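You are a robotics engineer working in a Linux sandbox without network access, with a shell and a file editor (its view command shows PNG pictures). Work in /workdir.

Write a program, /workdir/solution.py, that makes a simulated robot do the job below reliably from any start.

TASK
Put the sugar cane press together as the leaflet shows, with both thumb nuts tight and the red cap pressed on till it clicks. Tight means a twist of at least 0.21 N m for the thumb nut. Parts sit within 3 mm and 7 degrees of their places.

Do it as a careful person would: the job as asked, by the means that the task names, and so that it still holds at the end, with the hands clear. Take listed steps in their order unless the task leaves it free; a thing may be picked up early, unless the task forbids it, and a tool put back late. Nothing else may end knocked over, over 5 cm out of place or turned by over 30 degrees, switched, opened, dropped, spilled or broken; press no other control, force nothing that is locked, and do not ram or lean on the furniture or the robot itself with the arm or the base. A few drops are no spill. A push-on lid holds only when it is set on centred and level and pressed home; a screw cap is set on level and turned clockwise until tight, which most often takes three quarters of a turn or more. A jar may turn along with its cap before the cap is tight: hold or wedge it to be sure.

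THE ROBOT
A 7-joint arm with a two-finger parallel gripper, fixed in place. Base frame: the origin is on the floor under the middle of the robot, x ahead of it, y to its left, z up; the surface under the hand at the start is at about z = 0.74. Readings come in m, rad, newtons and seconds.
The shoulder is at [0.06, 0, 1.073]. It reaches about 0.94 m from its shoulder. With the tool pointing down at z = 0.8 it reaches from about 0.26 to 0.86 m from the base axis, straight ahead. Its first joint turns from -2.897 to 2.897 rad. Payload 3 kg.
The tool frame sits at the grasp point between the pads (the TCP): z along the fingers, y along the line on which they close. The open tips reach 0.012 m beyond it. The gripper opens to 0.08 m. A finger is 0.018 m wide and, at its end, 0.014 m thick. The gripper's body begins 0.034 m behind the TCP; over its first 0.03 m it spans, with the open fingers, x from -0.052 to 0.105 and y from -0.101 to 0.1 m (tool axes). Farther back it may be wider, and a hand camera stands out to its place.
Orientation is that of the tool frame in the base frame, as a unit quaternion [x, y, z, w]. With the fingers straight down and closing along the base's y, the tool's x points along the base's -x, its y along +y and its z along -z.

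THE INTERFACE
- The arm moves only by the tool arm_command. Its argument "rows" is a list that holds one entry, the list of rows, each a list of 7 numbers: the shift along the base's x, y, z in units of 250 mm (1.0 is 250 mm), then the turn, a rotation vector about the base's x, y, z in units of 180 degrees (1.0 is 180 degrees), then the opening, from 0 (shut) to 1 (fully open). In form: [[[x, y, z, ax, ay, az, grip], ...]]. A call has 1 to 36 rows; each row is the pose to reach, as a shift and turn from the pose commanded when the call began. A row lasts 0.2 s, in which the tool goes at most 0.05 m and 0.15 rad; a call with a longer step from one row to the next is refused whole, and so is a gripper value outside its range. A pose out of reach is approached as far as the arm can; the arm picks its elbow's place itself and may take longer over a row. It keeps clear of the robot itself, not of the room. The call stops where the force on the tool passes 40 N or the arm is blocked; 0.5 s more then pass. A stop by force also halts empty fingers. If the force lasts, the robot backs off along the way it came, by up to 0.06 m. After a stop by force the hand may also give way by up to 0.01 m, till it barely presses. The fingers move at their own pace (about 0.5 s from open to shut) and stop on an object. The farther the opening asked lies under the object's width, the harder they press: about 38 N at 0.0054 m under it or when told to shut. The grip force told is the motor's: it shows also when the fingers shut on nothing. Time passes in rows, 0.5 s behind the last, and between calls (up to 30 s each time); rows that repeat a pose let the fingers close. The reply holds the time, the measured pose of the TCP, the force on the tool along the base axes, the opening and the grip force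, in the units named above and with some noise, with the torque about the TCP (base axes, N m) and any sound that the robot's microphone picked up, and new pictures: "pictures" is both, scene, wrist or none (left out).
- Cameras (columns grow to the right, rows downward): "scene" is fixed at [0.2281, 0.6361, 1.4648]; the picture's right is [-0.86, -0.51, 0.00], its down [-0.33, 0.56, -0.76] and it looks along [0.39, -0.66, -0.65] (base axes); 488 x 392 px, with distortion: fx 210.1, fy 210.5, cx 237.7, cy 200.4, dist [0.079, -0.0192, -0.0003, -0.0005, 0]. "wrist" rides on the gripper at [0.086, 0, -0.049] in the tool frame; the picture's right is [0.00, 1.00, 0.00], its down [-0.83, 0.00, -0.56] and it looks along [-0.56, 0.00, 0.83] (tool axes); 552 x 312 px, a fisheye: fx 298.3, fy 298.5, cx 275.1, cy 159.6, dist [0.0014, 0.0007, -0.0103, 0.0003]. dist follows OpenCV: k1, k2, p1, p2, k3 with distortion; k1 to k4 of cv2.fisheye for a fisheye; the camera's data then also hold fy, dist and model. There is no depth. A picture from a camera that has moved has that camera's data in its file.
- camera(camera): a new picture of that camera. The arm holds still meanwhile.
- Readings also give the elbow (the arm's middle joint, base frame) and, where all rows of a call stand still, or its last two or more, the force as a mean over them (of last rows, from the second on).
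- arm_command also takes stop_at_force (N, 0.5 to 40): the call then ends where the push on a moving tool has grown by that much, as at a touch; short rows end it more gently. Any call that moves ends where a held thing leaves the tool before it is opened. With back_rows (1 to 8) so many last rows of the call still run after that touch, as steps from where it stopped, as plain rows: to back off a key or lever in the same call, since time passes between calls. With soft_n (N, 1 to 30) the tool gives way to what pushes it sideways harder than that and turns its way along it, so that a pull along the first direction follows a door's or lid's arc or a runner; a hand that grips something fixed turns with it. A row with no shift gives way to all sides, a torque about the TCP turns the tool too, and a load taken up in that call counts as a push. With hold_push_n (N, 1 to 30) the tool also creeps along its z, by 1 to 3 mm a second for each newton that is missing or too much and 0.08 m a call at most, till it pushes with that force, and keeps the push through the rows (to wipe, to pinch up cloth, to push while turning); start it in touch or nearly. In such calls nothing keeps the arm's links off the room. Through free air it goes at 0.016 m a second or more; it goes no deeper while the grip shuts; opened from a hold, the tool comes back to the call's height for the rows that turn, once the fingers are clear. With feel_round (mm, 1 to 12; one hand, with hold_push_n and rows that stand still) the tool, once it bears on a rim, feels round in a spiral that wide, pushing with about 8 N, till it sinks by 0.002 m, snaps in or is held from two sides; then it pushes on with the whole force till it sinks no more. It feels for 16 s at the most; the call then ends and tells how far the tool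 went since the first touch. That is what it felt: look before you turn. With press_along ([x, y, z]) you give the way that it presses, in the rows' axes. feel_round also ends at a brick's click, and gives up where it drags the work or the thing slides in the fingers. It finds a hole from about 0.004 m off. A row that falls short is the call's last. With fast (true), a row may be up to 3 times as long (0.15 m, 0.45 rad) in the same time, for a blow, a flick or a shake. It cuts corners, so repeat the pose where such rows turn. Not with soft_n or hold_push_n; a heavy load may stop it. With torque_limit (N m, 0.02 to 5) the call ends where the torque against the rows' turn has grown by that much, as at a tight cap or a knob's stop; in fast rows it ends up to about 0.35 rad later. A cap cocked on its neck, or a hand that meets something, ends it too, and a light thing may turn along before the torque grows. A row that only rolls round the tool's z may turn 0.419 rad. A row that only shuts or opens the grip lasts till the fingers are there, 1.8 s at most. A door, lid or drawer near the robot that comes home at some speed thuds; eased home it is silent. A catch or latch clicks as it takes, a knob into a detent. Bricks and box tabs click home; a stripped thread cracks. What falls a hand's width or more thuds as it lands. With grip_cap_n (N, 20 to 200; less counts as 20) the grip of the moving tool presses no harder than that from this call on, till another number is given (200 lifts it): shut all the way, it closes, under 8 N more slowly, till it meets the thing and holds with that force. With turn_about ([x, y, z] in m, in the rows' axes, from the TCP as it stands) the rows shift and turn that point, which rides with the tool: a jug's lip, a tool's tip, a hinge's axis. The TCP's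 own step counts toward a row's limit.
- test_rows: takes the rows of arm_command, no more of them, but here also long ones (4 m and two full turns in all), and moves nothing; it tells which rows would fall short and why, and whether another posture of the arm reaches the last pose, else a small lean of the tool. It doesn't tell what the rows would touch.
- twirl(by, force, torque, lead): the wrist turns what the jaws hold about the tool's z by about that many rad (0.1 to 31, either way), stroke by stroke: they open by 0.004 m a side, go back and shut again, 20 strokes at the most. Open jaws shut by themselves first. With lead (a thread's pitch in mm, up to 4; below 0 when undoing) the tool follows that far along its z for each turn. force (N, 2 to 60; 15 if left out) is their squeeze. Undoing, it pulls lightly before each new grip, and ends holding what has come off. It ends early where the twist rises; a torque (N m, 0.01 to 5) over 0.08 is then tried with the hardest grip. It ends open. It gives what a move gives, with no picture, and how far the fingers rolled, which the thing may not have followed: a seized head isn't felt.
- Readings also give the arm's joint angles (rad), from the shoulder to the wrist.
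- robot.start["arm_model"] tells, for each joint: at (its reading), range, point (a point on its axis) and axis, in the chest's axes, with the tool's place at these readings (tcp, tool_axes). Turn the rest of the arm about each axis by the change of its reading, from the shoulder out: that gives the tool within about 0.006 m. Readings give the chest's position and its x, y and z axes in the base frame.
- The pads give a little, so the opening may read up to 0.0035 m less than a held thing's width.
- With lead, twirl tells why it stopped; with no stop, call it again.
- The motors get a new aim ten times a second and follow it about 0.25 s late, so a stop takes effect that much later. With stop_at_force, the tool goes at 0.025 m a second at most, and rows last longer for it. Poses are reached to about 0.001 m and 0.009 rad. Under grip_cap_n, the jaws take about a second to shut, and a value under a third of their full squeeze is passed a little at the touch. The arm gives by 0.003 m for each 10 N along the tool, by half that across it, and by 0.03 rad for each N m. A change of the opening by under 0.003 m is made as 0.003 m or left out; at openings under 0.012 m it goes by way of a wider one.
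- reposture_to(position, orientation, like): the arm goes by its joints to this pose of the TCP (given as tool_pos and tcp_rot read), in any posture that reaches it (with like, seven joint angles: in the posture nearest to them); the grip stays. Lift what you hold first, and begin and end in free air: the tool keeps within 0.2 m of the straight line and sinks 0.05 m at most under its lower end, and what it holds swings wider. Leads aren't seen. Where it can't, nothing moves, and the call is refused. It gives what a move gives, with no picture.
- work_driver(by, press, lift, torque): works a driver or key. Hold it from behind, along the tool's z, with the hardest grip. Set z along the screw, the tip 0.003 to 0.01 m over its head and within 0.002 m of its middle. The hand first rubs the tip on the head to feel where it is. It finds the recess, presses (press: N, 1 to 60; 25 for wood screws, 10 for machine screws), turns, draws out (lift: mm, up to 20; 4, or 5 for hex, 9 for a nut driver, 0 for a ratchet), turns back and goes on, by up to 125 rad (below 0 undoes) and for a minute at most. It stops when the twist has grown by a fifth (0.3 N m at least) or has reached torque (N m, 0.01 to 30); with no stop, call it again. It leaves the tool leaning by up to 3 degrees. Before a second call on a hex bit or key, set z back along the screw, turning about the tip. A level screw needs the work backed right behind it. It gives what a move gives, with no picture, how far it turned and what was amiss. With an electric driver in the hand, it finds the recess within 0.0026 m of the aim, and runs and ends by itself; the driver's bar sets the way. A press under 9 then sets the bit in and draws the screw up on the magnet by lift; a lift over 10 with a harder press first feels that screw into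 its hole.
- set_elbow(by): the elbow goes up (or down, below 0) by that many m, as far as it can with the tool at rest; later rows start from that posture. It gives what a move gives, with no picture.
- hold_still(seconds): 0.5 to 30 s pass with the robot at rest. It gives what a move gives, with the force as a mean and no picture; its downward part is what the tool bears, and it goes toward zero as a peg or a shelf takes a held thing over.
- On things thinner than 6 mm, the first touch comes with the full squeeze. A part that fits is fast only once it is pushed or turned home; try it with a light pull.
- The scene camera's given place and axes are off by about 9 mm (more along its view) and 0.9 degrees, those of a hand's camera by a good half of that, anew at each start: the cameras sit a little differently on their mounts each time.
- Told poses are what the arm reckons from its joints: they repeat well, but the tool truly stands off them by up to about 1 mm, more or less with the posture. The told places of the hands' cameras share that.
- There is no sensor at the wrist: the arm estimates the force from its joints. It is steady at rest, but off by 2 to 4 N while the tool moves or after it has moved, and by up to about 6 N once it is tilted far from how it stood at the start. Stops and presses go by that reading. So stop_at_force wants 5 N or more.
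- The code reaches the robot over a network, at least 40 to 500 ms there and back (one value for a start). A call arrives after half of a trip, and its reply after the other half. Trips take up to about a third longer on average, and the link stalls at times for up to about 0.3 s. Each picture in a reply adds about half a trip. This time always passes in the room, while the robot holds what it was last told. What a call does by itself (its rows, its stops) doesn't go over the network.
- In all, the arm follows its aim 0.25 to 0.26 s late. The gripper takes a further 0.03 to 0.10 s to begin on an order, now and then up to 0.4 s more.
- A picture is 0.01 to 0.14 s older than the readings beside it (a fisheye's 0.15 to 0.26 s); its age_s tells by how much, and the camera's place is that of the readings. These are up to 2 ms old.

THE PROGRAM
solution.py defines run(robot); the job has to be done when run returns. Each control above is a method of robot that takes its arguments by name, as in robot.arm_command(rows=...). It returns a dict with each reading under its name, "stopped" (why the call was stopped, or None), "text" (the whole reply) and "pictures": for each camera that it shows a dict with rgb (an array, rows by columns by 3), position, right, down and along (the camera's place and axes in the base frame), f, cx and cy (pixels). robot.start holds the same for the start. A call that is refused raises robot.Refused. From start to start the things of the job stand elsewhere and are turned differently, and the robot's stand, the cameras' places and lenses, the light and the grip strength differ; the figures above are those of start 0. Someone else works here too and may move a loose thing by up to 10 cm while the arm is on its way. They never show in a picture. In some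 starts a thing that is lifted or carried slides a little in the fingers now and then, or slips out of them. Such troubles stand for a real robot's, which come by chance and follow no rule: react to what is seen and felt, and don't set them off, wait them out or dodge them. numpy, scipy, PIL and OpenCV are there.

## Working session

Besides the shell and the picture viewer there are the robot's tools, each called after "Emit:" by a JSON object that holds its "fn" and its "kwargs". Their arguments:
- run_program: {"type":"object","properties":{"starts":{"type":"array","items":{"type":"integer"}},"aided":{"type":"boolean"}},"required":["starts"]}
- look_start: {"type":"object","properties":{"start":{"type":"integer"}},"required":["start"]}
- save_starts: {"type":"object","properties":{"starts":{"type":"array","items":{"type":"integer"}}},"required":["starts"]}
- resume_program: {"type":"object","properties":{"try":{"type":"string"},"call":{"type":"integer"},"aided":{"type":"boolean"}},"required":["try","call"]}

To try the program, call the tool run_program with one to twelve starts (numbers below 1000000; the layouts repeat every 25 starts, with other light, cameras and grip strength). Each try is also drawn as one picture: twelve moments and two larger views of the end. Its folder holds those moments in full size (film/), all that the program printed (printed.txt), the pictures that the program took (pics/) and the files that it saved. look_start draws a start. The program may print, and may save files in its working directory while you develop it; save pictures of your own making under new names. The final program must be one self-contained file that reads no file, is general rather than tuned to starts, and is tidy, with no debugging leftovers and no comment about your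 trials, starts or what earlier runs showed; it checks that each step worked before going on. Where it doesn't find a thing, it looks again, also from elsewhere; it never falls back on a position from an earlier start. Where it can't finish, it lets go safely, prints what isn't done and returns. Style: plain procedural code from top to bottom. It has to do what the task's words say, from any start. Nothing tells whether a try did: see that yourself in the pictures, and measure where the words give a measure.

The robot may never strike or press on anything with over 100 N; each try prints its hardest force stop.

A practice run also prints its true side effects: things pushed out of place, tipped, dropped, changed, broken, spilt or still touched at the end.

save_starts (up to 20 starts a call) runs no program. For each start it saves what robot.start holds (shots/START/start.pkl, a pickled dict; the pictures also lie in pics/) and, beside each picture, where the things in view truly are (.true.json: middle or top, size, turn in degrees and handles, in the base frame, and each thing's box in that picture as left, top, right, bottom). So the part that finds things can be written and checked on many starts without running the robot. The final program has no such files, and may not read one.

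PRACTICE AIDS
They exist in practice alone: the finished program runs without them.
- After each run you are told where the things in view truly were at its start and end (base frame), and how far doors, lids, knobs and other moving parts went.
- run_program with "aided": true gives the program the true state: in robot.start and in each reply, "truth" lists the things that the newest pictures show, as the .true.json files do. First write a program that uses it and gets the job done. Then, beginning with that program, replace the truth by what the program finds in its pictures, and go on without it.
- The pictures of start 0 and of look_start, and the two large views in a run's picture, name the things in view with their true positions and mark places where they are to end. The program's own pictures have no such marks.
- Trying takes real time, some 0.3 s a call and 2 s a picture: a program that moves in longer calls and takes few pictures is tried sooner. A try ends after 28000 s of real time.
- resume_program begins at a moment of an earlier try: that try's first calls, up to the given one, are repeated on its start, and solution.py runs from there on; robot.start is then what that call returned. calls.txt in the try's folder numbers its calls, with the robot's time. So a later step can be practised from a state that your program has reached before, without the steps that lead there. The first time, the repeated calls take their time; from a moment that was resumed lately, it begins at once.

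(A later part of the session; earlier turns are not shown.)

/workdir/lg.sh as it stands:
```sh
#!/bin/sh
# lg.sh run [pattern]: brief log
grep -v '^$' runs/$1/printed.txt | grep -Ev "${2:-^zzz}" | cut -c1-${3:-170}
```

Emit:
{"fn": "run_program", "kwargs": {"starts": [50,62,53,54,74,64]}}

```text
start 50: the program ran to its end; ended at 1522 s after 497 calls; force stops 0; side effects: none; picture: runs/026_start50/film.png
truly, at the start (base frame, m): cane press base middle [0.635, -0.002, 0.807], turned -85.0 degrees; brass bush middle [0.574, 0.178, 0.75], turned 131.0 degrees; short roller middle [0.811, 0.319, 0.761], turned 112.0 degrees; spacer sleeve middle [0.515, 0.196, 0.776], turned 125.0 degrees; gear wheel middle [0.471, -0.23, 0.752], turned 119.0 degrees; brass bush middle [0.499, 0.314, 0.75], turned 110.0 degrees; drive roller middle [0.716, 0.438, 0.811], turned -159.0 degrees; spacer sleeve middle [0.547, 0.354, 0.776], turned -108.0 degrees; gear wheel middle [0.766, -0.23, 0.752], turned 83.0 degrees; top plate middle [0.668, -0.238, 0.746], turned -79.0 degrees; crank middle [0.782, -0.074, 0.771], turned -134.0 degrees; thumb nut middle [0.483, -0.079, 0.747], turned 144.0 degrees; thumb nut middle [0.526, -0.372, 0.747], turned 39.0 degrees; spindle cap middle [0.727, -0.413, 0.748], turned 29.0 degrees
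truly, at the end (base frame, m): cane press base middle [0.635, -0.002, 0.807], turned -85.0 degrees; short roller middle [0.646, 0.023, 0.82], turned 4.0 degrees; spacer sleeve middle [0.643, 0.078, 0.806], turned 120.0 degrees; gear wheel middle [0.647, 0.023, 0.868], turned -175.0 degrees; drive roller middle [0.651, -0.025, 0.833], turned -160.0 degrees; spacer sleeve middle [0.655, -0.08, 0.806], turned 117.0 degrees; gear wheel middle [0.651, -0.025, 0.868], turned 109.0 degrees; top plate middle [0.649, -0.001, 0.848], turned 95.0 degrees; crank middle [0.775, -0.081, 0.771], turned -136.0 degrees; thumb nut middle [0.642, 0.079, 0.861], turned 145.0 degrees; thumb nut middle [0.656, -0.081, 0.861], turned -20.0 degrees; spindle cap middle [0.727, -0.413, 0.748], turned 29.0 degrees; cane press leaflet middle [0.939, 0.03, 0.873], turned -90.0 degrees; roller holder middle [0.716, 0.244, 0.753], turned -67.0 degrees; lime middle [0.97, -0.42, 0.763], turned -90.0 degrees
base 0.74 d [-0.1  0.3] 0.08
130 1367 stock base cpu 1 missing [] crank 0.72 [768.7 -86.8  19.6] up 1.00 yaw -136
131 1375 located crank 0.64/0.64 d [0.4 0. ] -1
132 1390 located crank 0.60/0.57 d [-0.3  0.1] 1
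  forget crank [768.6 -86.6  19.6] up 1.00 yaw -136
Setback: the crank is not between the pads
133 1425 base base 0.72 d [-0.1  0. ] -0.06
134 1425 stock base cpu 1 missing [] crank 0.76 [767.3 -87.6  19.6] up 1.00 yaw -137
135 1433 located crank 0.57/0.57 d [ 0.7 -0.5] -2
136 1450 located crank 0.55/0.55 d [-0.5  0.5] 2
  forget crank [767.6 -87.7  19.6] up 1.00 yaw -136
Setback: the crank is not between the pads
137 1484 base base 0.77 d [ 0.  -0.2] 0.06
138 1484 stock base cpu 2 missing [] crank 0.69 [766.7 -88.7  19.6] up 1.00 yaw -136
139 1492 located crank 0.61/0.61 d [-0.   0.2] -1
140 1508 located crank 0.62/0.58 d [-0.1  0.1] 1
  forget crank [766.6 -88.4  19.6] up 1.00 yaw -136
Setback: the crank is not between the pads
Not done: crank, cap
END 1522 cpu 165
real 2777

start 62: the program ran to its end; ended at 356 s after 185 calls; force stops 0; side effects: none; picture: runs/026_start62/film.png
truly, at the start (base frame, m): cane press base middle [0.634, 0.012, 0.807], turned -84.0 degrees; brass bush middle [0.479, 0.206, 0.75], turned 117.0 degrees; short roller middle [0.771, 0.158, 0.798], turned -169.0 degrees; spacer sleeve middle [0.586, 0.208, 0.776], turned -57.0 degrees; gear wheel middle [0.5, -0.156, 0.752], turned -87.0 degrees; brass bush middle [0.854, 0.374, 0.75], turned -154.0 degrees; drive roller middle [0.79, 0.054, 0.811], turned -112.0 degrees; spacer sleeve middle [0.759, 0.48, 0.776], turned 26.0 degrees; gear wheel middle [0.712, -0.417, 0.752], turned -90.0 degrees; top plate middle [0.563, -0.291, 0.746], turned 167.0 degrees; crank middle [0.748, -0.156, 0.771], turned 172.0 degrees; thumb nut middle [0.771, -0.015, 0.747], turned -83.0 degrees; thumb nut middle [0.756, -0.253, 0.747], turned -73.0 degrees; spindle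 cap middle [0.58, -0.162, 0.748], turned 84.0 degrees
truly, at the end (base frame, m): cane press base middle [0.634, 0.012, 0.807], turned -84.0 degrees; brass bush middle [0.645, 0.038, 0.767], turned 22.0 degrees; short roller middle [0.819, 0.223, 0.762], turned 140.0 degrees; spacer sleeve middle [0.586, 0.208, 0.776], turned -57.0 degrees; gear wheel middle [0.5, -0.156, 0.752], turned -87.0 degrees; brass bush middle [0.65, -0.01, 0.767], turned 152.0 degrees; drive roller middle [0.79, 0.054, 0.811], turned -112.0 degrees; spacer sleeve middle [0.759, 0.48, 0.776], turned 26.0 degrees; gear wheel middle [0.712, -0.417, 0.752], turned -90.0 degrees; top plate middle [0.563, -0.291, 0.746], turned 167.0 degrees; crank middle [0.748, -0.156, 0.771], turned 172.0 degrees; thumb nut middle [0.771, -0.015, 0.747], turned -83.0 degrees; thumb nut middle [0.756, -0.253, 0.747], turned -73.0 degrees; spindle cap middle [0.58, -0.162, 0.748], turned 84.0 degrees; cane press leaflet middle [0.946, 0.12, 0.873], turned -92.0 degrees; roller holder middle [0.749, 0.296, 0.753], turned -90.0 degrees
 short roller 0.58 [810.2 212.7  22.2] up 0.00 yaw 51
30 266 located short roller 0.53/0.53 d [ 0.3 -0.6] -0
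31 272 located short roller 0.54/0.56 d [0.  0.1] -0
  forget short roller [810.3 212.4  22.2] up 0.00 yaw 51
Setback: the short roller is not between the pads
32 296 stock base cpu 3 missing [] short roller 0.75 [811.6 213.7  22.2] up 0.00 yaw 50
33 303 located short roller 0.65/0.65 d [-0.1 -0.2] 0
Setback: there is no way to take the short roller
34 316 stock base cpu 0 missing [] 
35 319 located short roller 0.65/0.65 d [-0.3 -0.2] 0
Setback: there is no way to take the short roller
36 332 stock base cpu 0 missing [] 
37 336 located short roller 0.63/0.63 d [-0.  -0.5] 0
Setback: there is no way to take the short roller
38 349 stock base cpu 0 missing [] 
39 353 located short roller 0.61/0.61 d [-0.1 -0.1] 0
Setback: there is no way to take the short roller
Not done: short roller, drive roller, sleeve, sleeve, plate, nut, nut, gear, gear, crank, cap
END 356 cpu 89
real 509

start 53: the program ran to its end; ended at 1041 s after 352 calls; force stops 0; side effects: none; picture: runs/026_start53/film.png
truly, at the start (base frame, m): cane press base middle [0.636, 0.15, 0.807], turned -90.0 degrees; brass bush middle [0.518, 0.221, 0.75], turned -133.0 degrees; short roller middle [0.769, 0.233, 0.798], turned -174.0 degrees; spacer sleeve middle [0.596, 0.482, 0.776], turned -78.0 degrees; gear wheel middle [0.696, -0.27, 0.752], turned 156.0 degrees; brass bush middle [0.661, 0.396, 0.75], turned -7.0 degrees; drive roller middle [0.543, 0.359, 0.811], turned -136.0 degrees; spacer sleeve middle [0.472, 0.39, 0.776], turned 172.0 degrees; gear wheel middle [0.441, 0.184, 0.752], turned -77.0 degrees; top plate middle [0.518, -0.055, 0.746], turned -16.0 degrees; crank middle [0.783, -0.072, 0.771], turned -58.0 degrees; thumb nut middle [0.66, -0.08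, 0.747], turned -24.0 degrees; thumb nut middle [0.552, -0.186, 0.747], turned -147.0 degrees; spindle cap middle [0.739, -0.174, 0.748], turned 178.0 degrees
truly, at the end (base frame, m): cane press base middle [0.636, 0.15, 0.807], turned -90.0 degrees; short roller middle [0.65, 0.174, 0.82], turned 90.0 degrees; spacer sleeve middle [0.649, 0.07, 0.806], turned -118.0 degrees; gear wheel middle [0.65, 0.126, 0.868], turned -165.0 degrees; drive roller middle [0.65, 0.126, 0.833], turned -165.0 degrees; gear wheel middle [0.65, 0.174, 0.868], turned -90.0 degrees; top plate middle [0.65, 0.15, 0.848], turned 90.0 degrees; crank middle [0.609, 0.115, 0.909], turned -165.0 degrees; thumb nut middle [0.649, 0.07, 0.861], turned -79.0 degrees; thumb nut middle [0.65, 0.23, 0.861], turned -131.0 degrees; spindle cap middle [0.65, 0.126, 0.903], turned -163.0 degrees; cane press leaflet middle [0.93, 0.236, 0.873], turned -93.0 degrees; roller holder middle [0.75, 0.395, 0.753], turned -90.0 degrees
 crank 0.81 d [-0.4  0.   0.3] rot [0.  0.6 0.7]  
98 991 base base 0.81 d [-0.2 -0.5] 0.04
99 995 down crank True from [ 23.5   0.1 168.7] to [ 23.8   0.4 139.9] lean -0
100 1001 base base 0.86 d [0.5 0.1] 0.09
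101 1001 check crank driv - shor - plat 0.70 cran 0.50 gear 0.86 gear 0.58 slee - slee - bush - bush - nut 0.48 nut 0.60
102 1010 located cap 0.72/0.72 d [0.5 0.7] 0
103 1014 located cap 0.71/0.61 d [-0.1 -0.2] 0
104 1021 gripped cap w 21.1 lean -0 0.61 F 44 at [-0.4  0.3 13.3]
105 1026 held cap 0.74 d [-0.7  0.1  0.3] rot [-0.  -0.6  0. ]  
106 1026 base base 0.79 d [-0.  -0.2] -0.04
107 1032 down cap True from [ 24.2  -0.7 169. ] to [ 23.9   0.4 155.9] lean -1
  * 1033 heard snap
108 1033 down cap True from [ 23.9   0.4 155.9] to [ 23.6   0.  154.6] lean -1
109 1039 base base 0.72 d [-0.   0.1] -0.02
110 1039 check cap driv - shor - plat 0.66 cran 0.56 gear 0.84 gear 0.71 slee - slee - bush - bush - nut 0.60 nut 0.64 cap 0.76
The press is together.
END 1041 cpu 92
real 2118

start 54: the program ran to its end; ended at 663 s after 353 calls; force stops 0; side effects: none; picture: runs/026_start54/film.png
truly, at the start (base frame, m): cane press base middle [0.549, 0.076, 0.807], turned -115.0 degrees; brass bush middle [0.721, 0.065, 0.75], turned 95.0 degrees; short roller middle [0.787, 0.171, 0.798], turned -121.0 degrees; spacer sleeve middle [0.548, 0.28, 0.776], turned -155.0 degrees; gear wheel middle [0.646, -0.133, 0.752], turned -169.0 degrees; brass bush middle [0.773, 0.072, 0.75], turned 104.0 degrees; drive roller middle [0.478, 0.268, 0.811], turned 56.0 degrees; spacer sleeve middle [0.711, 0.404, 0.776], turned 24.0 degrees; gear wheel middle [0.739, -0.013, 0.752], turned 159.0 degrees; top plate middle [0.538, -0.251, 0.746], turned 67.0 degrees; crank middle [0.758, -0.223, 0.771], turned -152.0 degrees; thumb nut middle [0.733, -0.401, 0.747], turned 158.0 degrees; thumb nut middle [0.908, -0.218, 0.747], turned -74.0 degrees; spindle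 cap middle [0.748, -0.087, 0.748], turned 33.0 degrees
truly, at the end (base frame, m): cane press base middle [0.549, 0.076, 0.807], turned -115.0 degrees; short roller middle [0.573, 0.091, 0.82], turned -115.0 degrees; gear wheel middle [0.646, -0.133, 0.752], turned -169.0 degrees; brass bush middle [0.552, 0.048, 0.767], turned 100.0 degrees; drive roller middle [0.552, 0.047, 0.833], turned 80.0 degrees; spacer sleeve middle [0.527, -0.003, 0.806], turned -51.0 degrees; gear wheel middle [0.739, -0.013, 0.752], turned 159.0 degrees; top plate middle [0.405, -0.248, 0.746], turned 0.0 degrees; crank middle [0.758, -0.223, 0.771], turned -152.0 degrees; thumb nut middle [0.733, -0.401, 0.747], turned 158.0 degrees; thumb nut middle [0.908, -0.218, 0.747], turned -74.0 degrees; spindle cap middle [0.748, -0.087, 0.748], turned 33.0 degrees
0.  -0.3  0. ]  
107 590 base base 0.00 d [0. 0.] 0.00
108 593 base base 0.25 d [-0.3  0.3] -0.10
109 596 base base 0.20 d [-0.1  0.1] 0.16
Setback: the base is not where it was
110 601 held plate 0.68 d [-0.5 -0.   0.3] rot [-0.  -0.3  0. ]  
111 608 set down plate [ 403.9 -247.2    6. ] up 1.00 yaw 0 tilt 0 lean 0
112 624 base base 0.76 d [-0.2  0.1] -0.01
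113 624 stock base cpu 0 missing [] 
114 632 located plate 0.78/0.78 d [0.3 0. ] -0
115 634 located plate 0.78/0.75 d [ 0.1 -0.1] -0
116 641 gripped plate w 39.9 lean -0 0.55 F 41 at [14.9 -0.1 13.9]
117 647 held plate 0.70 d [-0.3  0.2  0.3] rot [-0.  -0.1 -0. ]  
118 647 base base 0.00 d [0. 0.] 0.00
119 649 base base 0.22 d [0.2 0.2] -0.05
120 652 base base 0.21 d [ 0.2 -0.2] 0.16
Setback: the base is not where it was
121 657 held plate 0.74 d [-0.4  0.2  0.3] rot [-0. -0. -0.]  
122 663 set down plate [ 403.8 -247.2    6. ] up 1.00 yaw 0 tilt 0 lean 0
Not done: plate, nut, nut, gear, gear, crank, cap
END 663 cpu 106
real 1080

start 74: the program ran to its end; ended at 1949 s after 814 calls; force stops 0; side effects: none; picture: runs/026_start74/film.png
truly, at the start (base frame, m): cane press base middle [0.672, 0.001, 0.807], turned -33.0 degrees; brass bush middle [0.578, 0.174, 0.75], turned -126.0 degrees; short roller middle [0.45, 0.244, 0.798], turned 138.0 degrees; spacer sleeve middle [0.493, 0.171, 0.776], turned 38.0 degrees; gear wheel middle [0.477, -0.226, 0.752], turned 49.0 degrees; brass bush middle [0.452, 0.377, 0.75], turned 101.0 degrees; drive roller middle [0.642, 0.204, 0.761], turned 99.0 degrees; spacer sleeve middle [0.437, 0.041, 0.776], turned 45.0 degrees; gear wheel middle [0.666, -0.332, 0.752], turned -49.0 degrees; top plate middle [0.575, -0.255, 0.746], turned -90.0 degrees; crank middle [0.739, -0.213, 0.771], turned 68.0 degrees; thumb nut middle [0.761, -0.363, 0.747], turned 144.0 degrees; thumb nut middle [0.69, -0.456, 0.747], turned 164.0 degrees; spindle cap middle [0.871, -0.248, 0.748], turned -63.0 degrees
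truly, at the end (base frame, m): cane press base middle [0.671, 0.001, 0.807], turned -33.0 degrees; short roller middle [0.659, 0.025, 0.82], turned 56.0 degrees; spacer sleeve middle [0.746, -0.031, 0.806], turned -46.0 degrees; gear wheel middle [0.659, 0.026, 0.868], turned 147.0 degrees; drive roller middle [0.699, 0.0, 0.833], turned 72.0 degrees; spacer sleeve middle [0.612, 0.056, 0.806], turned 105.0 degrees; gear wheel middle [0.699, 0.0, 0.868], turned -108.0 degrees; top plate middle [0.679, 0.012, 0.848], turned 147.0 degrees; crank middle [0.685, -0.043, 0.916], turned -112.0 degrees; thumb nut middle [0.746, -0.031, 0.861], turned 97.0 degrees; thumb nut middle [0.612, 0.056, 0.861], turned 61.0 degrees; spindle cap middle [0.871, -0.248, 0.748], turned -63.0 degrees; cane press leaflet middle [0.942, 0.049, 0.873], turned -91.0 degrees; roller holder middle [0.762, 0.239, 0.753], turned -80.0 degrees
1.3 -1.8]
171 1843 base base 0.49 d [-0.   0.3] -0.02
172 1843 stock base cpu 1 missing ['crank']  DOUBT crank 0.29 0.22 [627.2  52.5  33.6] up 1.00 yaw 18; crank 0.19 0.15 [774.8  16.2 133.6] up 1.00 yaw 42; crank 0.18 0.14 [735.  -24.8  33.6] up 1.00 yaw 59; crank 0.07 0.05 [675.6  63.4  33.6] up 1.00 yaw 37
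  * joints [ 0.5 -0.1 -1.7  2.  -0.1  1.6 -0. ]
  * joints [ 1.6 -0.8 -2.1  1.2 -0.6  1.8  0.2]
173 1921 base base 0.62 d [ 0.3 -0.1] 0.10
174 1921 stock base cpu 3 missing ['crank']  DOUBT crank 0.19 0.12 [698.8 -43.7  33.6] up 1.00 yaw -52; crank 0.17 0.12 [690.7 -52.8  33.6] up 1.00 yaw -29
175 1944 base base 0.68 d [-0.2 -0.1] -0.06
176 1944 stock base cpu 1 missing ['crank']  DOUBT crank 0.15 0.11 [ 672.5 -243.5   19.6] up 1.00 yaw -94; crank 0.15 0.11 [783.8 -27.6  33.6] up 1.00 yaw -61; crank 0.13 0.10 [ 672.7 -209.4   19.6] up 1.00 yaw -118; crank 0.11 0.08 [596.8 -24.   33.6] up 1.00 yaw -129
Setback: no crank is in sight
Not done: crank, cap
END 1949 cpu 178
real 3423

start 64: the program ran to its end; ended at 1279 s after 423 calls; force stops 0; side effects: none; picture: runs/026_start64/film.png
truly, at the start (base frame, m): cane press base middle [0.617, 0.041, 0.807], turned -86.0 degrees; brass bush middle [0.843, 0.403, 0.75], turned -25.0 degrees; short roller middle [0.782, 0.073, 0.798], turned -175.0 degrees; spacer sleeve middle [0.561, 0.319, 0.776], turned -100.0 degrees; gear wheel middle [0.468, 0.102, 0.752], turned -113.0 degrees; brass bush middle [0.648, 0.425, 0.75], turned -142.0 degrees; drive roller middle [0.571, 0.43, 0.811], turned -52.0 degrees; spacer sleeve middle [0.716, 0.529, 0.776], turned -167.0 degrees; gear wheel middle [0.774, -0.173, 0.752], turned -102.0 degrees; top plate middle [0.611, -0.283, 0.746], turned -11.0 degrees; crank middle [0.857, -0.296, 0.771], turned 17.0 degrees; thumb nut middle [0.469, -0.295, 0.747], turned 53.0 degrees; thumb nut middle [0.736, -0.081, 0.747], turned -159.0 degrees; spindle cap middle [0.767, -0.245, 0.748], turned -67.0 degrees
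truly, at the end (base frame, m): cane press base middle [0.617, 0.041, 0.807], turned -86.0 degrees; short roller middle [0.629, 0.066, 0.82], turned -87.0 degrees; gear wheel middle [0.629, 0.066, 0.868], turned 3.0 degrees; drive roller middle [0.632, 0.018, 0.833], turned -71.0 degrees; spacer sleeve middle [0.635, -0.038, 0.806], turned 96.0 degrees; gear wheel middle [0.632, 0.018, 0.868], turned -71.0 degrees; top plate middle [0.631, 0.042, 0.848], turned 93.0 degrees; crank middle [0.592, 0.004, 0.909], turned -161.0 degrees; thumb nut middle [0.625, 0.121, 0.861], turned 83.0 degrees; thumb nut middle [0.636, -0.038, 0.861], turned -11.0 degrees; spindle cap middle [0.632, 0.018, 0.903], turned -44.0 degrees; cane press leaflet middle [0.939, 0.056, 0.873], turned -88.0 degrees; roller holder middle [0.75, 0.295, 0.753], turned -90.0 degrees
crank 0.72 d [-0.3  0.1  0.2] rot [-0.   0.6  0.2]  
121 1224 base base 0.79 d [-0.2 -0.2] 0.09
122 1228 down crank True from [ 23.8  -0.2 169.6] to [ 23.7   0.7 139.9] lean 1
123 1234 base base 0.87 d [-0.2 -0.2] 0.01
124 1234 check crank driv - shor - plat 0.76 cran 0.47 gear 0.92 gear 0.63 slee - slee - bush - nut 0.56 nut 0.71 bush -
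125 1245 located cap 0.67/0.67 d [0.8 0.6] 0
126 1249 located cap 0.69/0.63 d [-0.3  0.3] 0
127 1258 gripped cap w 21.1 lean -0 0.66 F 35 at [-0.3  0.1 13.8]
128 1264 held cap 0.71 d [-0.6  0.1  0.4] rot [-0. -0. -0.]  
129 1264 base base 0.83 d [0.5 0.4] -0.02
130 1268 down cap True from [ 24.   -0.5 169. ] to [ 24.    0.2 156.2] lean -0
  * 1269 heard snap
131 1269 down cap True from [ 24.    0.2 156.2] to [ 23.8   0.5 154.8] lean -0
132 1276 base base 0.82 d [0.2 0.1] 0.04
133 1276 check cap driv - shor - plat 0.70 cran 0.72 gear 0.85 gear 0.81 slee - slee - bush - nut 0.56 nut 0.78 cap 0.80 bush -
The press is together.
END 1278 cpu 108
real 2415
```

```bash
cd /workdir && ./lg.sh 026_start62 'zzz' 200 | head -50
```

```text
1 66 stock base cpu 49 missing [] leaflet 0.58; holder 0.78; drive roller 0.63; short roller 0.59; plate 0.67; crank 0.60; gear 0.71; gear 0.68; sleeve 0.58; sleeve 0.50; bush 0.66; bush 0.65; nut 0.5
2 100 located bush 0.74/0.74 d [0.2 0.9] 0
3 103 located bush 0.73/0.77 d [-0.3 -0.4] 0
4 110 gripped bush w 26.7 lean -0 0.78 F 26 at [-0.4 -1.1 23.6]
5 118 held bush 0.75 d [ 0. -0. -0.] rot [0.  0.1 0. ]  
6 118 base base 0.62 d [-0.2  1. ] 0.51
7 121 down bush True from [-23.8  -0.4  31.1] to [-24.   -0.4  16.8] lean 0
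8 125 base base 0.84 d [ 0.4 -0.9] -0.26
9 125 check bush bush 0.80
10 130 located bush 0.83/0.83 d [-0.  -0.5] 0
11 140 located bush 0.58/0.24 d [-0. -0.] 0
  forget bush [853.9 372.7  12.5] up 1.00 yaw 0
Setback: the bush is not where it was
12 160 stock base cpu 1 missing [] bush 0.80 [853.6 372.7  12.5] up 1.00 yaw 0
13 165 located bush 0.82/0.82 d [0.3 0.3] 0
14 175 located bush 0.43/0.36 d [-0.3  0.9] 0
15 184 gripped bush w 26.9 lean 30 0.52 F 26 at [-8.7 -0.6 26.1]
16 191 held bush 0.52 d [ 0.1 -0.1  0. ] rot [ 0.  -0.3 -0. ]  
17 196 set down bush [629.8 435.9  12.5] up 1.00 yaw -50 tilt 0 lean 30
18 202 located bush 0.88/0.88 d [-0.3 -1.4] -0
19 206 located bush 0.77/0.82 d [0.4 0.4] 0
20 211 gripped bush w 27.3 lean -0 0.76 F 26 at [ 0.1 -1.1 23.6]
21 218 held bush 0.76 d [ 0.1 -0.  -0.1] rot [-0.  -0.1 -0. ]  
22 218 base base 0.50 d [0.7 0. ] 0.07
23 221 down bush True from [23.9 -0.2 30.5] to [23.7  0.4 16.5] lean -1
24 226 base base 0.76 d [-0.6  0.4] -0.20
25 226 check bush bush 0.79 bush 0.82
26 229 located short roller 0.59/0.59 d [ 0.7 -0.7] -10
27 238 located short roller 0.54/0.65 d [-1.   0.6] 10
28 244 gripped short roller w 8.1 lean -0 0.57 F 26 at [  0.5  -0.5 109.2]
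  * stop 246 stopped in row 4: the held thing left the tool; the commanded pose is now the measured one [768.8 159.  225.5]
Setback: a move fell short (stopped in row 4: the held thing left the tool; the commanded pose is now the measured one)
  forget short roller [769.5 158.6  47.8] up 1.00 yaw 16
29 257 stock base cpu 5 missing [] short roller 0.58 [810.2 212.7  22.2] up 0.00 yaw 51
30 266 located short roller 0.53/0.53 d [ 0.3 -0.6] -0
31 272 located short roller 0.54/0.56 d [0.  0.1] -0
  forget short roller [810.3 212.4  22.2] up 0.00 yaw 51
Setback: the short roller is not between the pads
32 296 stock base cpu 3 missing [] short roller 0.75 [811.6 213.7  22.2] up 0.00 yaw 50
33 303 located short roller 0.65/0.65 d [-0.1 -0.2] 0
Setback: there is no way to take the short roller
34 316 stock base cpu 0 missing [] 
35 319 located short roller 0.65/0.65 d [-0.3 -0.2] 0
Setback: there is no way to take the short roller
36 332 stock base cpu 0 missing [] 
37 336 located short roller 0.63/0.63 d [-0.  -0.5] 0
Setback: there is no way to take the short roller
38 349 stock base cpu 0 missing [] 
39 353 located short roller 0.61/0.61 d [-0.1 -0.1] 0
Setback: there is no way to take the short roller
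```

```bash
cd /workdir && ./lg.sh 026_start50 'twirl|base base 0.[5-9]|located [a-z ]* 0.[4-9]./0.[4-9]' 170 | head -130
```

```text
1 83 stock base cpu 51 missing [] leaflet 0.82; holder 0.83; drive roller 0.75; short roller 0.72 [801.4 315.1  22.2] up 0.00 yaw 23; plate 0.82; crank 0.72; gear 0.87; g
4 132 gripped bush w 27.4 lean 0 0.86 F 35 at [-0.1  0.1 22.8]
5 142 held bush 0.86 d [ 0.  0. -0.] rot [ 0. -0. -0.]  
7 148 down bush True from [-23.8  -0.2  31.2] to [-23.8   0.2  16.6] lean 0
9 154 check bush bush 0.83
12 175 gripped bush w 27.4 lean -0 0.84 F 35 at [-0.4 -0.1 22.2]
13 184 held bush 0.79 d [ 0.2  0.  -0.2] rot [ 0.  -0.3 -0. ]  
15 191 down bush True from [24.3  0.6 30.9] to [23.9  0.4 17.2] lean -0
17 197 check bush bush 0.79 bush 0.79
20 219 gripped short roller w 42.6 lean -10 0.57 F 35 at [49.6  0.5 -5.8]
21 229 held short roller 0.49 d [-0.2 -0.  -0.1] rot [ 0.  -0.2 -0. ]  
22 236 set down short roller [531.7 541.4  22.2] up 0.00 yaw 150 tilt 90 lean -11
25 259 gripped short roller w 8.1 lean 45 0.59 F 35 at [76.1  0.4 79.4]
26 270 held short roller 0.59 d [-0.1 -0.   0.2] rot [ 0.  -0.3  0. ]  
28 276 down short roller True from [-24.4   0.   43.3] to [-23.9  -0.   23.2] lean -45
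30 282 check short roller shor 0.73 bush 0.79 bush -
33 310 gripped drive roller w 8.1 lean -0 0.73 F 35 at [  0.4  -0.1 115.1]
34 319 held drive roller 0.60 d [ 0.4  0.  -0.2] rot [-0.  -0.6 -0. ]  
36 322 down drive roller True from [24.5  0.7 43.4] to [24.6  0.4 21.8] lean -0
38 328 check drive roller driv 0.62 shor 0.69 bush - bush -
41 348 gripped sleeve w 21.3 lean -0 0.79 F 35 at [-0.1  0.1 73.1]
42 354 held sleeve 0.76 d [ 0.1 -0.  -0.1] rot [ 0. -0.  0.]  
44 361 down sleeve True from [-80.4  -0.  139. ] to [-80.5   0.4  29.8] lean -0
46 367 check sleeve driv 0.69 shor 0.46 slee 0.80 bush - bush -
49 383 gripped sleeve w 21.0 lean 0 0.80 F 35 at [-0.9  0.7 73.3]
50 393 held sleeve 0.74 d [ 0.1  0.  -0.1] rot [-0.   0.2 -0. ]  
52 401 down sleeve True from [ 80.3  -0.2 138.6] to [80.3  0.4 29.7] lean 0
54 407 check sleeve driv 0.71 shor 0.66 slee - slee 0.75 bush - bush -
56 419 located plate 0.43/0.03 d [-0. -0.] -0
  forget plate [ 667.9 -238.3    6. ] up 1.00 yaw 101
Setback: the plate is not where it was
58 444 stock base cpu 1 missing [] plate 0.84 [ 611.1 -254.2    6. ] up 1.00 yaw 103
61 467 gripped plate w 39.8 lean 0 0.72 F 35 at [14.9  0.2 13.6]
62 477 held plate 0.78 d [-0.1 -0.1  0.2] rot [-0.   0.2  0. ]  
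63 477 base base 0.00 d [0. 0.] 0.00
64 480 base base 0.27 d [-0.   0.8] 0.03
65 484 base base 0.24 d [ 0.  -0.2] -0.08
Setback: the base is not where it was
66 492 held plate 0.78 d [-0.1 -0.1  0.2] rot [-0.   0.1  0. ]  
67 498 set down plate [411.7 241.4   6. ] up 1.00 yaw -90 tilt 0 lean 0
69 519 stock base cpu 0 missing [] 
72 540 gripped plate w 39.8 lean 0 0.77 F 35 at [15.2  0.2 14.2]
73 546 held plate 0.75 d [-0.6 -0.   0.5] rot [ 0.  -0.2 -0. ]  
74 546 base base 0.00 d [0. 0.] 0.00
75 549 base base 0.23 d [0.2 0.1] 0.14
76 553 base base 0.29 d [-0.1  0.4] 0.06
77 556 held plate 0.74 d [-0.6 -0.   0.4] rot [ 0.  -0.3 -0. ]  
78 563 down plate True from [ -0.3  -0.3 168.9] to [ -0.    0.1 101.7] lean -0
80 569 check plate driv 0.65 shor 0.85 slee - slee - bush - bush - plat 0.69
83 590 gripped nut w 28.6 lean -0 0.68 F 35 at [-0.2  0.3 14.1]
84 595 held nut 0.87 d [-0.1  0.   0.1] rot [-0.  -0.2  0. ]  
86 598 down nut True from [-80.   -0.2 138.8] to [-80.6   0.1 121.4] lean 0
  * stop 782 the twist at the wrist rose to the torque asked for [642.2  78.4 135. ]
  * stop 797 the twist at the wrist rose to the torque asked for [643.   79.3 134.2]
  * stop 811 the twist at the wrist rose to the torque asked for [642.6  78.9 134.1]
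88 817 check nut driv 0.68 shor 0.68 slee - slee - bush - bush - nut 0.61 plat 0.67
91 834 gripped nut w 29.4 lean -0 0.76 F 35 at [-0.4  0.1 13.7]
92 840 held nut 0.80 d [ 0.1  0.  -0.1] rot [0.  0.1 0. ]  
94 843 down nut True from [ 79.8   0.1 138.4] to [ 80.8   0.9 121. ] lean -0
  * stop 1042 the twist at the wrist rose to the torque asked for [655.8 -80.5 135.4]
  * stop 1056 the twist at the wrist rose to the torque asked for [655.8 -80.8 134.6]
  * stop 1070 the twist at the wrist rose to the torque asked for [655.3 -80.5 133.9]
96 1076 check nut driv 0.59 shor 0.58 slee - slee - bush - bush - nut - nut 0.58 plat 0.67
97 1084 square short roller -11.6
98 1088 square short roller 0.7
100 1098 gripped short roller w 8.1 lean -0 0.12 F 35 at [  0.1  -0.  109.1]
101 1113 square short roller 2.4
104 1134 gripped gear w 23.2 lean -0 0.77 F 35 at [-0.3  0.2 26. ]
105 1140 held gear 0.74 d [-0.1  0.1  0.1] rot [-0.  -0.6 -0.3]  
107 1145 down gear True from [-23.5   0.2 142.6] to [-23.9   0.3 115.9] lean -0
109 1151 check gear driv 0.61 shor - gear 0.84 slee - slee - bush - bush - nut 0.62 nut - plat 0.60
110 1161 square drive roller -1.4
113 1180 gripped gear w 23.5 lean 0 0.70 F 35 at [ 0.1  0.2 25.2]
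114 1185 held gear 0.74 d [ 0.1  0.  -0. ] rot [0. 0. 0.]  
116 1192 down gear True from [ 24.2   0.2 168.5] to [ 24.1   0.4 116.4] lean 0
118 1198 check gear driv 0.52 shor - gear 0.82 gear 0.76 slee - slee - bush - bush - nut 0.58 nut 0.50 plat 0.60
  forget crank [772.4 -83.5  19.6] up 1.00 yaw -135
Setback: the crank is not between the pads
122 1255 stock base cpu 1 missing [] crank 0.38 [767.8 -87.7  19.6] up 1.00 yaw -136
  forget crank [771.3 -84.9  19.6] up 1.00 yaw -135
Setback: the crank is not between the pads
126 1312 stock base cpu 2 missing [] crank 0.70 [770.2 -86.1  19.6] up 1.00 yaw -135
  forget crank [770.1 -85.6  19.6] up 1.00 yaw -135
Setback: the crank is not between the pads
130 1367 stock base cpu 1 missing [] crank 0.72 [768.7 -86.8  19.6] up 1.00 yaw -136
  forget crank [768.6 -86.6  19.6] up 1.00 yaw -136
Setback: the crank is not between the pads
134 1425 stock base cpu 1 missing [] crank 0.76 [767.3 -87.6  19.6] up 1.00 yaw -137
  forget crank [767.6 -87.7  19.6] up 1.00 yaw -136
Setback: the crank is not between the pads
138 1484 stock base cpu 2 missing [] crank 0.69 [766.7 -88.7  19.6] up 1.00 yaw -136
  forget crank [766.6 -88.4  19.6] up 1.00 yaw -136
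Setback: the crank is not between the pads
Not done: crank, cap
END 1522 cpu 165
real 2777
```

```bash
cd /workdir && ./lg.sh 026_start74 'twirl|base base 0.[5-9]|located [a-z ]* 0.[4-9]./0.[4-9]' 170 | grep -n -i -A22 'gripped crank' | head -60; cat lv.py; ls runs/026_start50 runs/026_start50/pics | head -20; tail -5 runs/026_start50/calls.txt
```

```text
70:112 1070 gripped crank w 23.3 lean -0 0.77 F 27 at [ 0.1  0.2 13.9]
71-  * stop 1072 stopped in row 5: the held thing left the tool; the commanded pose is now the measured one [ 724.3 -245.8  116.5]
72-Setback: a move fell short (stopped in row 5: the held thing left the tool; the commanded pose is now the measured one)
73-  forget crank [ 745.1 -201.7   19.6] up 1.00 yaw 67
74-113 1093 stock base cpu 1 missing [] crank 0.39 [ 740.1 -242.2   19.6] up 1.00 yaw 77
75-114 1098 located crank 0.37/0.37 d [-0.3 -2.9] 1
76-115 1100 located crank 0.30/0.28 d [1. 0.] 0
77:116 1107 gripped crank w 23.3 lean -0 0.19 F 27 at [ 0.4 -0.  13.5]
78-117 1117 held crank 0.19 d [-0.  -0.   7.7] rot [-0.  -0.3 -0.4] SLID WIDE
79-119 1120 down crank True from [ 23.7   0.1 169.2] to [ 24.1   0.7 155.3] lean 0
80-120 1124 held crank 0.18 d [ 0.2 -0.   0.5] rot [ 0.1 13.3 -0.2] SLID WIDE
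81-122 1129 down crank True from [ 23.6   0.1 169.1] to [ 24.1  -0.2 153.2] lean -14
82-  * 1134 the tool went since the first touch [-0.0006, 0.0045, -0.0123]
83-  * stop 1134 stopped in row 3: it sank and bears again, or is held from two sides; the commanded pose i [699.2   5.4 162.2]
84-123 1135 down crank True from [ 21.4   3.4 140.7] to [ 21.4   3.9 140.8] lean -14
85-125 1140 absent crank cran 0.26
86-126 1140 check crank driv - shor - plat - gear - slee - slee - bush - bush - nut - nut 0.70 gear 0.68 cran 0.26
87-Setback: the crank does not show in its seat
88-128 1155 absent crank cran 0.23
89-  forget crank [682.5 -53.1 159.1] up 1.00 yaw -108
90-129 1155 stock base cpu 1 missing ['crank']  DOUBT crank 0.23 0.18 [562.6   8.2  33.6] up 1.00 yaw -124; crank 0.17 0.13 [573.3   1.4 133.6] up 1.00 yaw -135; crank 0.17 
91-131 1176 stock base cpu 0 missing ['crank']  DOUBT crank 0.22 0.16 [790.3  10.4  33.6] up 1.00 yaw -21; crank 0.09 0.07 [738.5 -21.4  33.6] up 1.00 yaw 8
92-132 1192 stock base cpu 1 missing ['crank']  DOUBT crank 0.27 0.26 [ 648.  -143.1   19.6] up 1.00 yaw -119; crank 0.21 0.17 [ 633.1 -186.3   19.6] up 1.00 yaw -123; crank
93-134 1208 stock base cpu 1 missing ['crank']  DOUBT crank 0.29 0.21 [706.7  24.1 133.6] up 1.00 yaw 125; crank 0.19 0.15 [676.6  62.1  33.6] up 1.00 yaw 33; crank 0.11 0.0
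94-136 1285 stock base cpu 4 missing ['crank']  DOUBT crank 0.12 0.08 [700.8 -49.8  33.6] up 1.00 yaw -44
95-138 1308 stock base cpu 1 missing ['crank']  DOUBT crank 0.13 0.10 [568.8  -6.3  33.6] up 1.00 yaw -127; crank 0.11 0.08 [589.9 -18.9  33.6] up 1.00 yaw -130; crank 0.09 
96-Setback: no crank is in sight
97-140 1331 stock base cpu 1 missing ['crank']  DOUBT crank 0.20 0.16 [551.6  19.2  33.6] up 1.00 yaw -132; crank 0.20 0.15 [584.8  11.8  33.6] up 1.00 yaw -143; crank 0.18 
98-142 1352 stock base cpu 1 missing ['crank']  DOUBT crank 0.27 0.18 [802.1   8.8  33.6] up 1.00 yaw -19; crank 0.08 0.05 [760.2 -27.6  33.6] up 1.00 yaw -1
99-144 1372 stock base cpu 1 missing ['crank']  DOUBT crank 0.25 0.18 [786.7  10.8 133.6] up 1.00 yaw 25; crank 0.23 0.17 [717.7   8.8 133.6] up 1.00 yaw 124; crank 0.21 0.1
# usage: lv.py rundir cols scale half n1 n2r n3.k ...   (half=0: whole picture; r: no overlay)
from off import *
if __name__=='__main__':
    L=logs(sys.argv[1]);ims=[];half=int(sys.argv[4])
    for n in sys.argv[5:]:
        raw=n.endswith('r');n=n.rstrip('r');k=-1
        if '.' in n: n,k=n.split('.');k=int(k)
        l=[x for x in L if x['n']==int(n)][0];state['mount']=l['mount'];v=vw(l['views'][k]);sc=float(sys.argv[3])
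        items=[(SHAPES[l['kind']],l['pose'])] if l['kind'] in SHAPES else []
        im=draw(v,[] if raw else items,sc,half,at=middle_of(l))
        cv2.putText(im,f"{l['n']} {l['tag']}",(3,14),0,.5,(255,255,255));ims.append(im)
    mont(ims,int(sys.argv[2]),1)
runs/026_start50:
calls.txt
film
film.png
logs.pkl
pics
printed.txt
solution.py

runs/026_start50/pics:
000_scene.json
000_scene.png
000_wrist.json
000_wrist.png
002_wrist.json
002_wrist.png
006_wrist.json
006_wrist.png
009_wrist.json
009_wrist.png
493 1514.2 s arm_command
494 1515.6 s arm_command
495 1517.1 s arm_command
496 1518.4 s arm_command
497 1521.9 s arm_command
```

```bash
cd /workdir && cat src/b_shapes.py
```

```text
# ---------------------------------------------------------------- shapes (millimetres)
# A solid is (x, y, half x, half y, bottom, top); a half y of 0 makes it round.
# An edge is an array of points with their directions. Each part stands on its origin.

def ring(radius, z, x=0.0):
    a = np.linspace(0, 2 * np.pi, int(np.clip(radius * 4, 20, 60)), endpoint=False)
    return np.c_[x + radius * np.cos(a), radius * np.sin(a), z + 0 * a, -np.sin(a), np.cos(a), 0 * a]


def line(a, b, step=3.0):
    a, b = np.array(a, float), np.array(b, float)
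    length = np.linalg.norm(b - a)
    count = max(2, int(length / step))
    along = (np.arange(count)[:, None] + 1) / (count + 1)
    return np.c_[a + (b - a) * along, np.tile((b - a) / length, (count, 1))]


def frame(half_x, half_y, z, step=3.0):
    corners = [(half_x, half_y, z), (-half_x, half_y, z), (-half_x, -half_y, z), (half_x, -half_y, z)]
    return np.vstack([line(corners[i - 1], corners[i], step) for i in range(4)])


def posts(half_x, half_y, bottom, top, step=2.0):
    return np.vstack([line((i * half_x, j * half_y, bottom), (i * half_x, j * half_y, top), step)
                      for i in (-1, 1) for j in (-1, 1)])


def teeth(z):
    flanks = [line((20.5, side * 2.7, z), (27.3, side * 1.5, z), 1.3) for side in (-1, 1)]
    flanks = np.vstack(flanks + [line((27.5, -1.2, z), (27.5, 1.2, z))])
    turns = [pose_of(yaw=30 * k * DEG) for k in range(12)]
    return np.vstack([np.c_[carry(t, flanks[:, :3]), carry(t, flanks[:, 3:])] for t in turns])


def skin_of(solids):
    """Points all over the solids' sides and tops."""
    points = []
    for x, y, half_x, half_y, bottom, top in solids:
        step = 6 if half_x < 150 else 15
        rim = frame(half_x, half_y, 0, step)[:, :3] if half_y else ring(half_x, 0)[:, :3]
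        points += [rim + (x, y, z) for z in np.linspace(top, bottom, int((top - bottom) / step) + 2)]
        points += [rim * scale + (x, y, top) for scale in (0.3, 0.65)]
    return np.vstack(points)


def shape(solids, edges=(), outlined=()):
    """Outlined lists the round solids whose sides give edges to fit."""
    solids = np.array([solid for solid in solids if solid[5] > solid[4]], float)
    x, y, half_x, half_y, bottom, top = solids.T
    half_y = np.where(half_y > 0, half_y, half_x)
    boxes = np.c_[x - half_x, y - half_y, bottom, x + half_x, y + half_y, top] * MM
    middle = np.average(boxes[:, :3] + boxes[:, 3:], axis=0, weights=half_x * half_y * (top - bottom)) / 2
    return {"solids": solids * MM, "outlined": solids[list(outlined)] * MM, "skin": skin_of(solids) * MM,
            "edges": np.vstack([np.zeros((0, 6)), *edges]) * [MM, MM, MM, 1, 1, 1],
            "boxes": boxes, "middle": middle}


def square_spindle(top):
    return [posts(4, 4, 95, top - 1), frame(4, 4, top, 0.8)]


def roller_shape(square_top, top):
    solids = [(0, 0, 5.5, 0, 0, 17), (0, 0, 22.2, 0, 17, 77), (0, 0, 6, 0, 77, 94),
              (0, 0, 4, 4, 94, square_top), (0, 0, 3.6, 0, square_top, top)]
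    edges = [ring(22.2, z) for z in (17, 23, 71, 77)] + [ring(21.1, 77), ring(6, 94), ring(5.5, 0)]
    return shape(solids, edges + square_spindle(square_top), (0, 1, 4) if top > square_top else (0, 1))


SOCKET_X, STUD_X = 24, 80
RIM = 26
SHAPES = {
    "base": shape(
        [(0, 0, 104.4, 59.4, 0, 14), (0, 57.2, 104.4, 2.2, 0, RIM), (0, -57.2, 104.4, 2.2, 0, RIM), (0, -74, 16, 14, 0, RIM)]
        + [solid for side in (-1, 1) for solid in (
            (side * 102.2, 0, 2.2, 59.4, 0, RIM), (side * SOCKET_X, 0, 16, 0, 0, RIM),
            (side * STUD_X, 0, 11, 0, 0, 30), (side * STUD_X, 0, 4, 0, 0, 134))],
        [edge[(np.abs(edge[:, 0]) > 19) | (edge[:, 1] > 0)]
         for edge in (frame(104.4, 59.4, RIM, 4), frame(100.1, 55.1, RIM, 4))]
        + [ring(radius, z, side * x) for side in (-1, 1)
           for radius, z, x in ((16.1, RIM, SOCKET_X), (9.3, RIM, SOCKET_X), (11.1, 30, STUD_X))]),
    "bush": shape([(0, 0, 9, 0, 0, 9), (0, 0, 14, 0, 9, 21)],
                  [ring(14, 21), ring(14, 9), ring(7.3, 21), ring(8.5, 0), ring(5.8, 0)], [1]),
    "short roller": roller_shape(116, 116),
    "drive roller": roller_shape(130, 142),
    "sleeve": shape([(0, 0, 11, 0, 0, 72)], [ring(radius, z) for radius in (11, 5.5) for z in (0, 72)], [0]),
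    "plate": shape([(0, 0, 97, 20, 0, 12)],
                   [frame(97, 20, 12), frame(97, 20, 0)]
                   + [ring(radius, 12, side * x) for side in (-1, 1)
                      for radius, x in ((6.4, SOCKET_X), (4.8, STUD_X))]),
    "nut": shape([(0, 0, 9, 0, 0, 5), (0, 0, 14.3, 0, 5, 15)],
                 [ring(14, 15), ring(4.1, 15), ring(14.3, 5), ring(9, 0), ring(4.1, 0)], [1]),
    "gear": shape([(0, 0, 27, 0, 0, 12), (0, 0, 12, 0, 12, 24)],
                  [teeth(12), teeth(0), ring(12, 24), frame(4.4, 4.4, 24, 0.8), frame(4.4, 4.4, 0, 0.8)], [1]),
    "crank": shape([(0, 0, 12, 0, 0, 14), (45, 0, 45, 8, 0, 7), (85, 0, 9, 0, 7, 62)],
                   [ring(12, 14), ring(12, 0), frame(4.4, 4.4, 14, 0.8)]
                   + [line((13, y, z), (78, y, z)) for y in (-8, 8) for z in (0, 7)], [0, 2]),
    "cap": shape([(0, 0, 10.8, 0, 0, 16)], [ring(10.8, 0), ring(10.3, 16.2), ring(4, 0)], [0]),
    "holder": shape([(0, 0, 75, 40, 0, 26)],
                    [frame(75, 40, 26), frame(75, 40, 0)] + [ring(6, 26, x) for x in (-40, 40)]),
    "leaflet": shape([(0, 6.5 * k, 212, 89 - 6.5 * k, 19 * k - 17, 19 * k + 2) for k in range(14)],
                     [line((-212, -89, 3), (212, -89, 3), 6)]
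                     + [line((x, -89, 3), (x, 86, 264), 6) for x in (-212, 212)]),
}
SQUARES = {kind: shape(SHAPES[kind]["solids"] / MM, edges) for kind, edges in (
    ("short roller", square_spindle(116)), ("drive roller", square_spindle(130)), ("gear", [frame(4.4, 4.4, 24, 0.5)]))}
FINGER = shape([(0, 7, 9.5, 7, -8, 12), (0, 13, 11, 13, -42, -8)])


def blocked(solids, points, eye, shrink):
    """Which of the points the solids hide from the eye, all in the solids' frame."""
    way = eye - points + 1e-12
    hidden = np.zeros(len(points), bool)
    for x, y, half_x, half_y, bottom, top in solids:
        offset = points - (x, y, (bottom + top) / 2)
        half = np.array([half_x, half_y or half_x, (top - bottom) / 2]) - shrink
        a, b = (-half - offset) / way, (half - offset) / way
        enter, leave = np.minimum(a, b).max(1), np.maximum(a, b).min(1)
        if not half_y:
            square = (way[:, :2] ** 2).sum(1)
            middle = -(way[:, :2] * offset[:, :2]).sum(1) / square
            spread = middle ** 2 - ((offset[:, :2] ** 2).sum(1) - half[0] ** 2) / square
            root = np.sqrt(np.maximum(spread, 0))
            enter, leave = np.maximum(enter, middle - root), np.minimum(leave, middle + root)
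        hidden |= (leave > np.maximum(enter, 0)) & (enter < 1) & (half[2] > 0)
    return hidden


def edges_seen(form, pose, eye, others):
    """The shape's edges, in its own frame, that the eye sees past it and the other things."""
    local = carry(inverse(pose), eye)
    edges = [form["edges"]]
    for x, y, radius, _, bottom, top in form["outlined"]:
        to_eye = local[:2] - (x, y)
        spread = np.arccos(min(1.0, radius / np.linalg.norm(to_eye)))
        for angle in azimuth(to_eye) + np.array([-spread, spread]):
            foot = (x + radius * np.cos(angle), y + radius * np.sin(angle))
            edges.append(line((*foot, bottom), (*foot, top), 2 * MM))
    edges = np.vstack(edges)
    edges = edges[~blocked(form["solids"], edges[:, :3], local, 0.35 * MM)]
    for other, where in others:
        back = inverse(where)
        edges = edges[~blocked(other["solids"], carry(back @ pose, edges[:, :3]), carry(back, eye), -0.7 * MM)]
    return edges



def points_of(thing):
    return carry(thing["pose"], SHAPES[thing["kind"]]["skin"])


def middle_of(thing):
    return carry(thing["pose"], SHAPES[thing["kind"]]["middle"])


def upright(thing):
    return thing["pose"][2, 2] > 0.98


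def resting(kind, tilt, place):
    """The pose of a thing that rests at the place, tipped by the given turn."""
    if not any(tilt):
        return place
    pose = turned(tilt) @ pose_of(*-SHAPES[kind]["middle"])
    return place @ shifted(pose, -UP * carry(pose, SHAPES[kind]["skin"])[:, 2].min())


def inside(thing, points, shrink):
    """Which of the points lie that deep in the thing."""
    local, found = carry(inverse(thing["pose"]), points), np.zeros(len(points), bool)
    for x, y, half_x, half_y, bottom, top in SHAPES[thing["kind"]]["solids"]:
        off = np.abs(local - (x, y, (bottom + top) / 2))
        side = np.minimum(half_x - off[:, 0], half_y - off[:, 1]) if half_y else half_x - np.hypot(*off[:, :2].T)
        found |= np.minimum(side, (top - bottom) / 2 - off[:, 2]) > shrink
    return found
```

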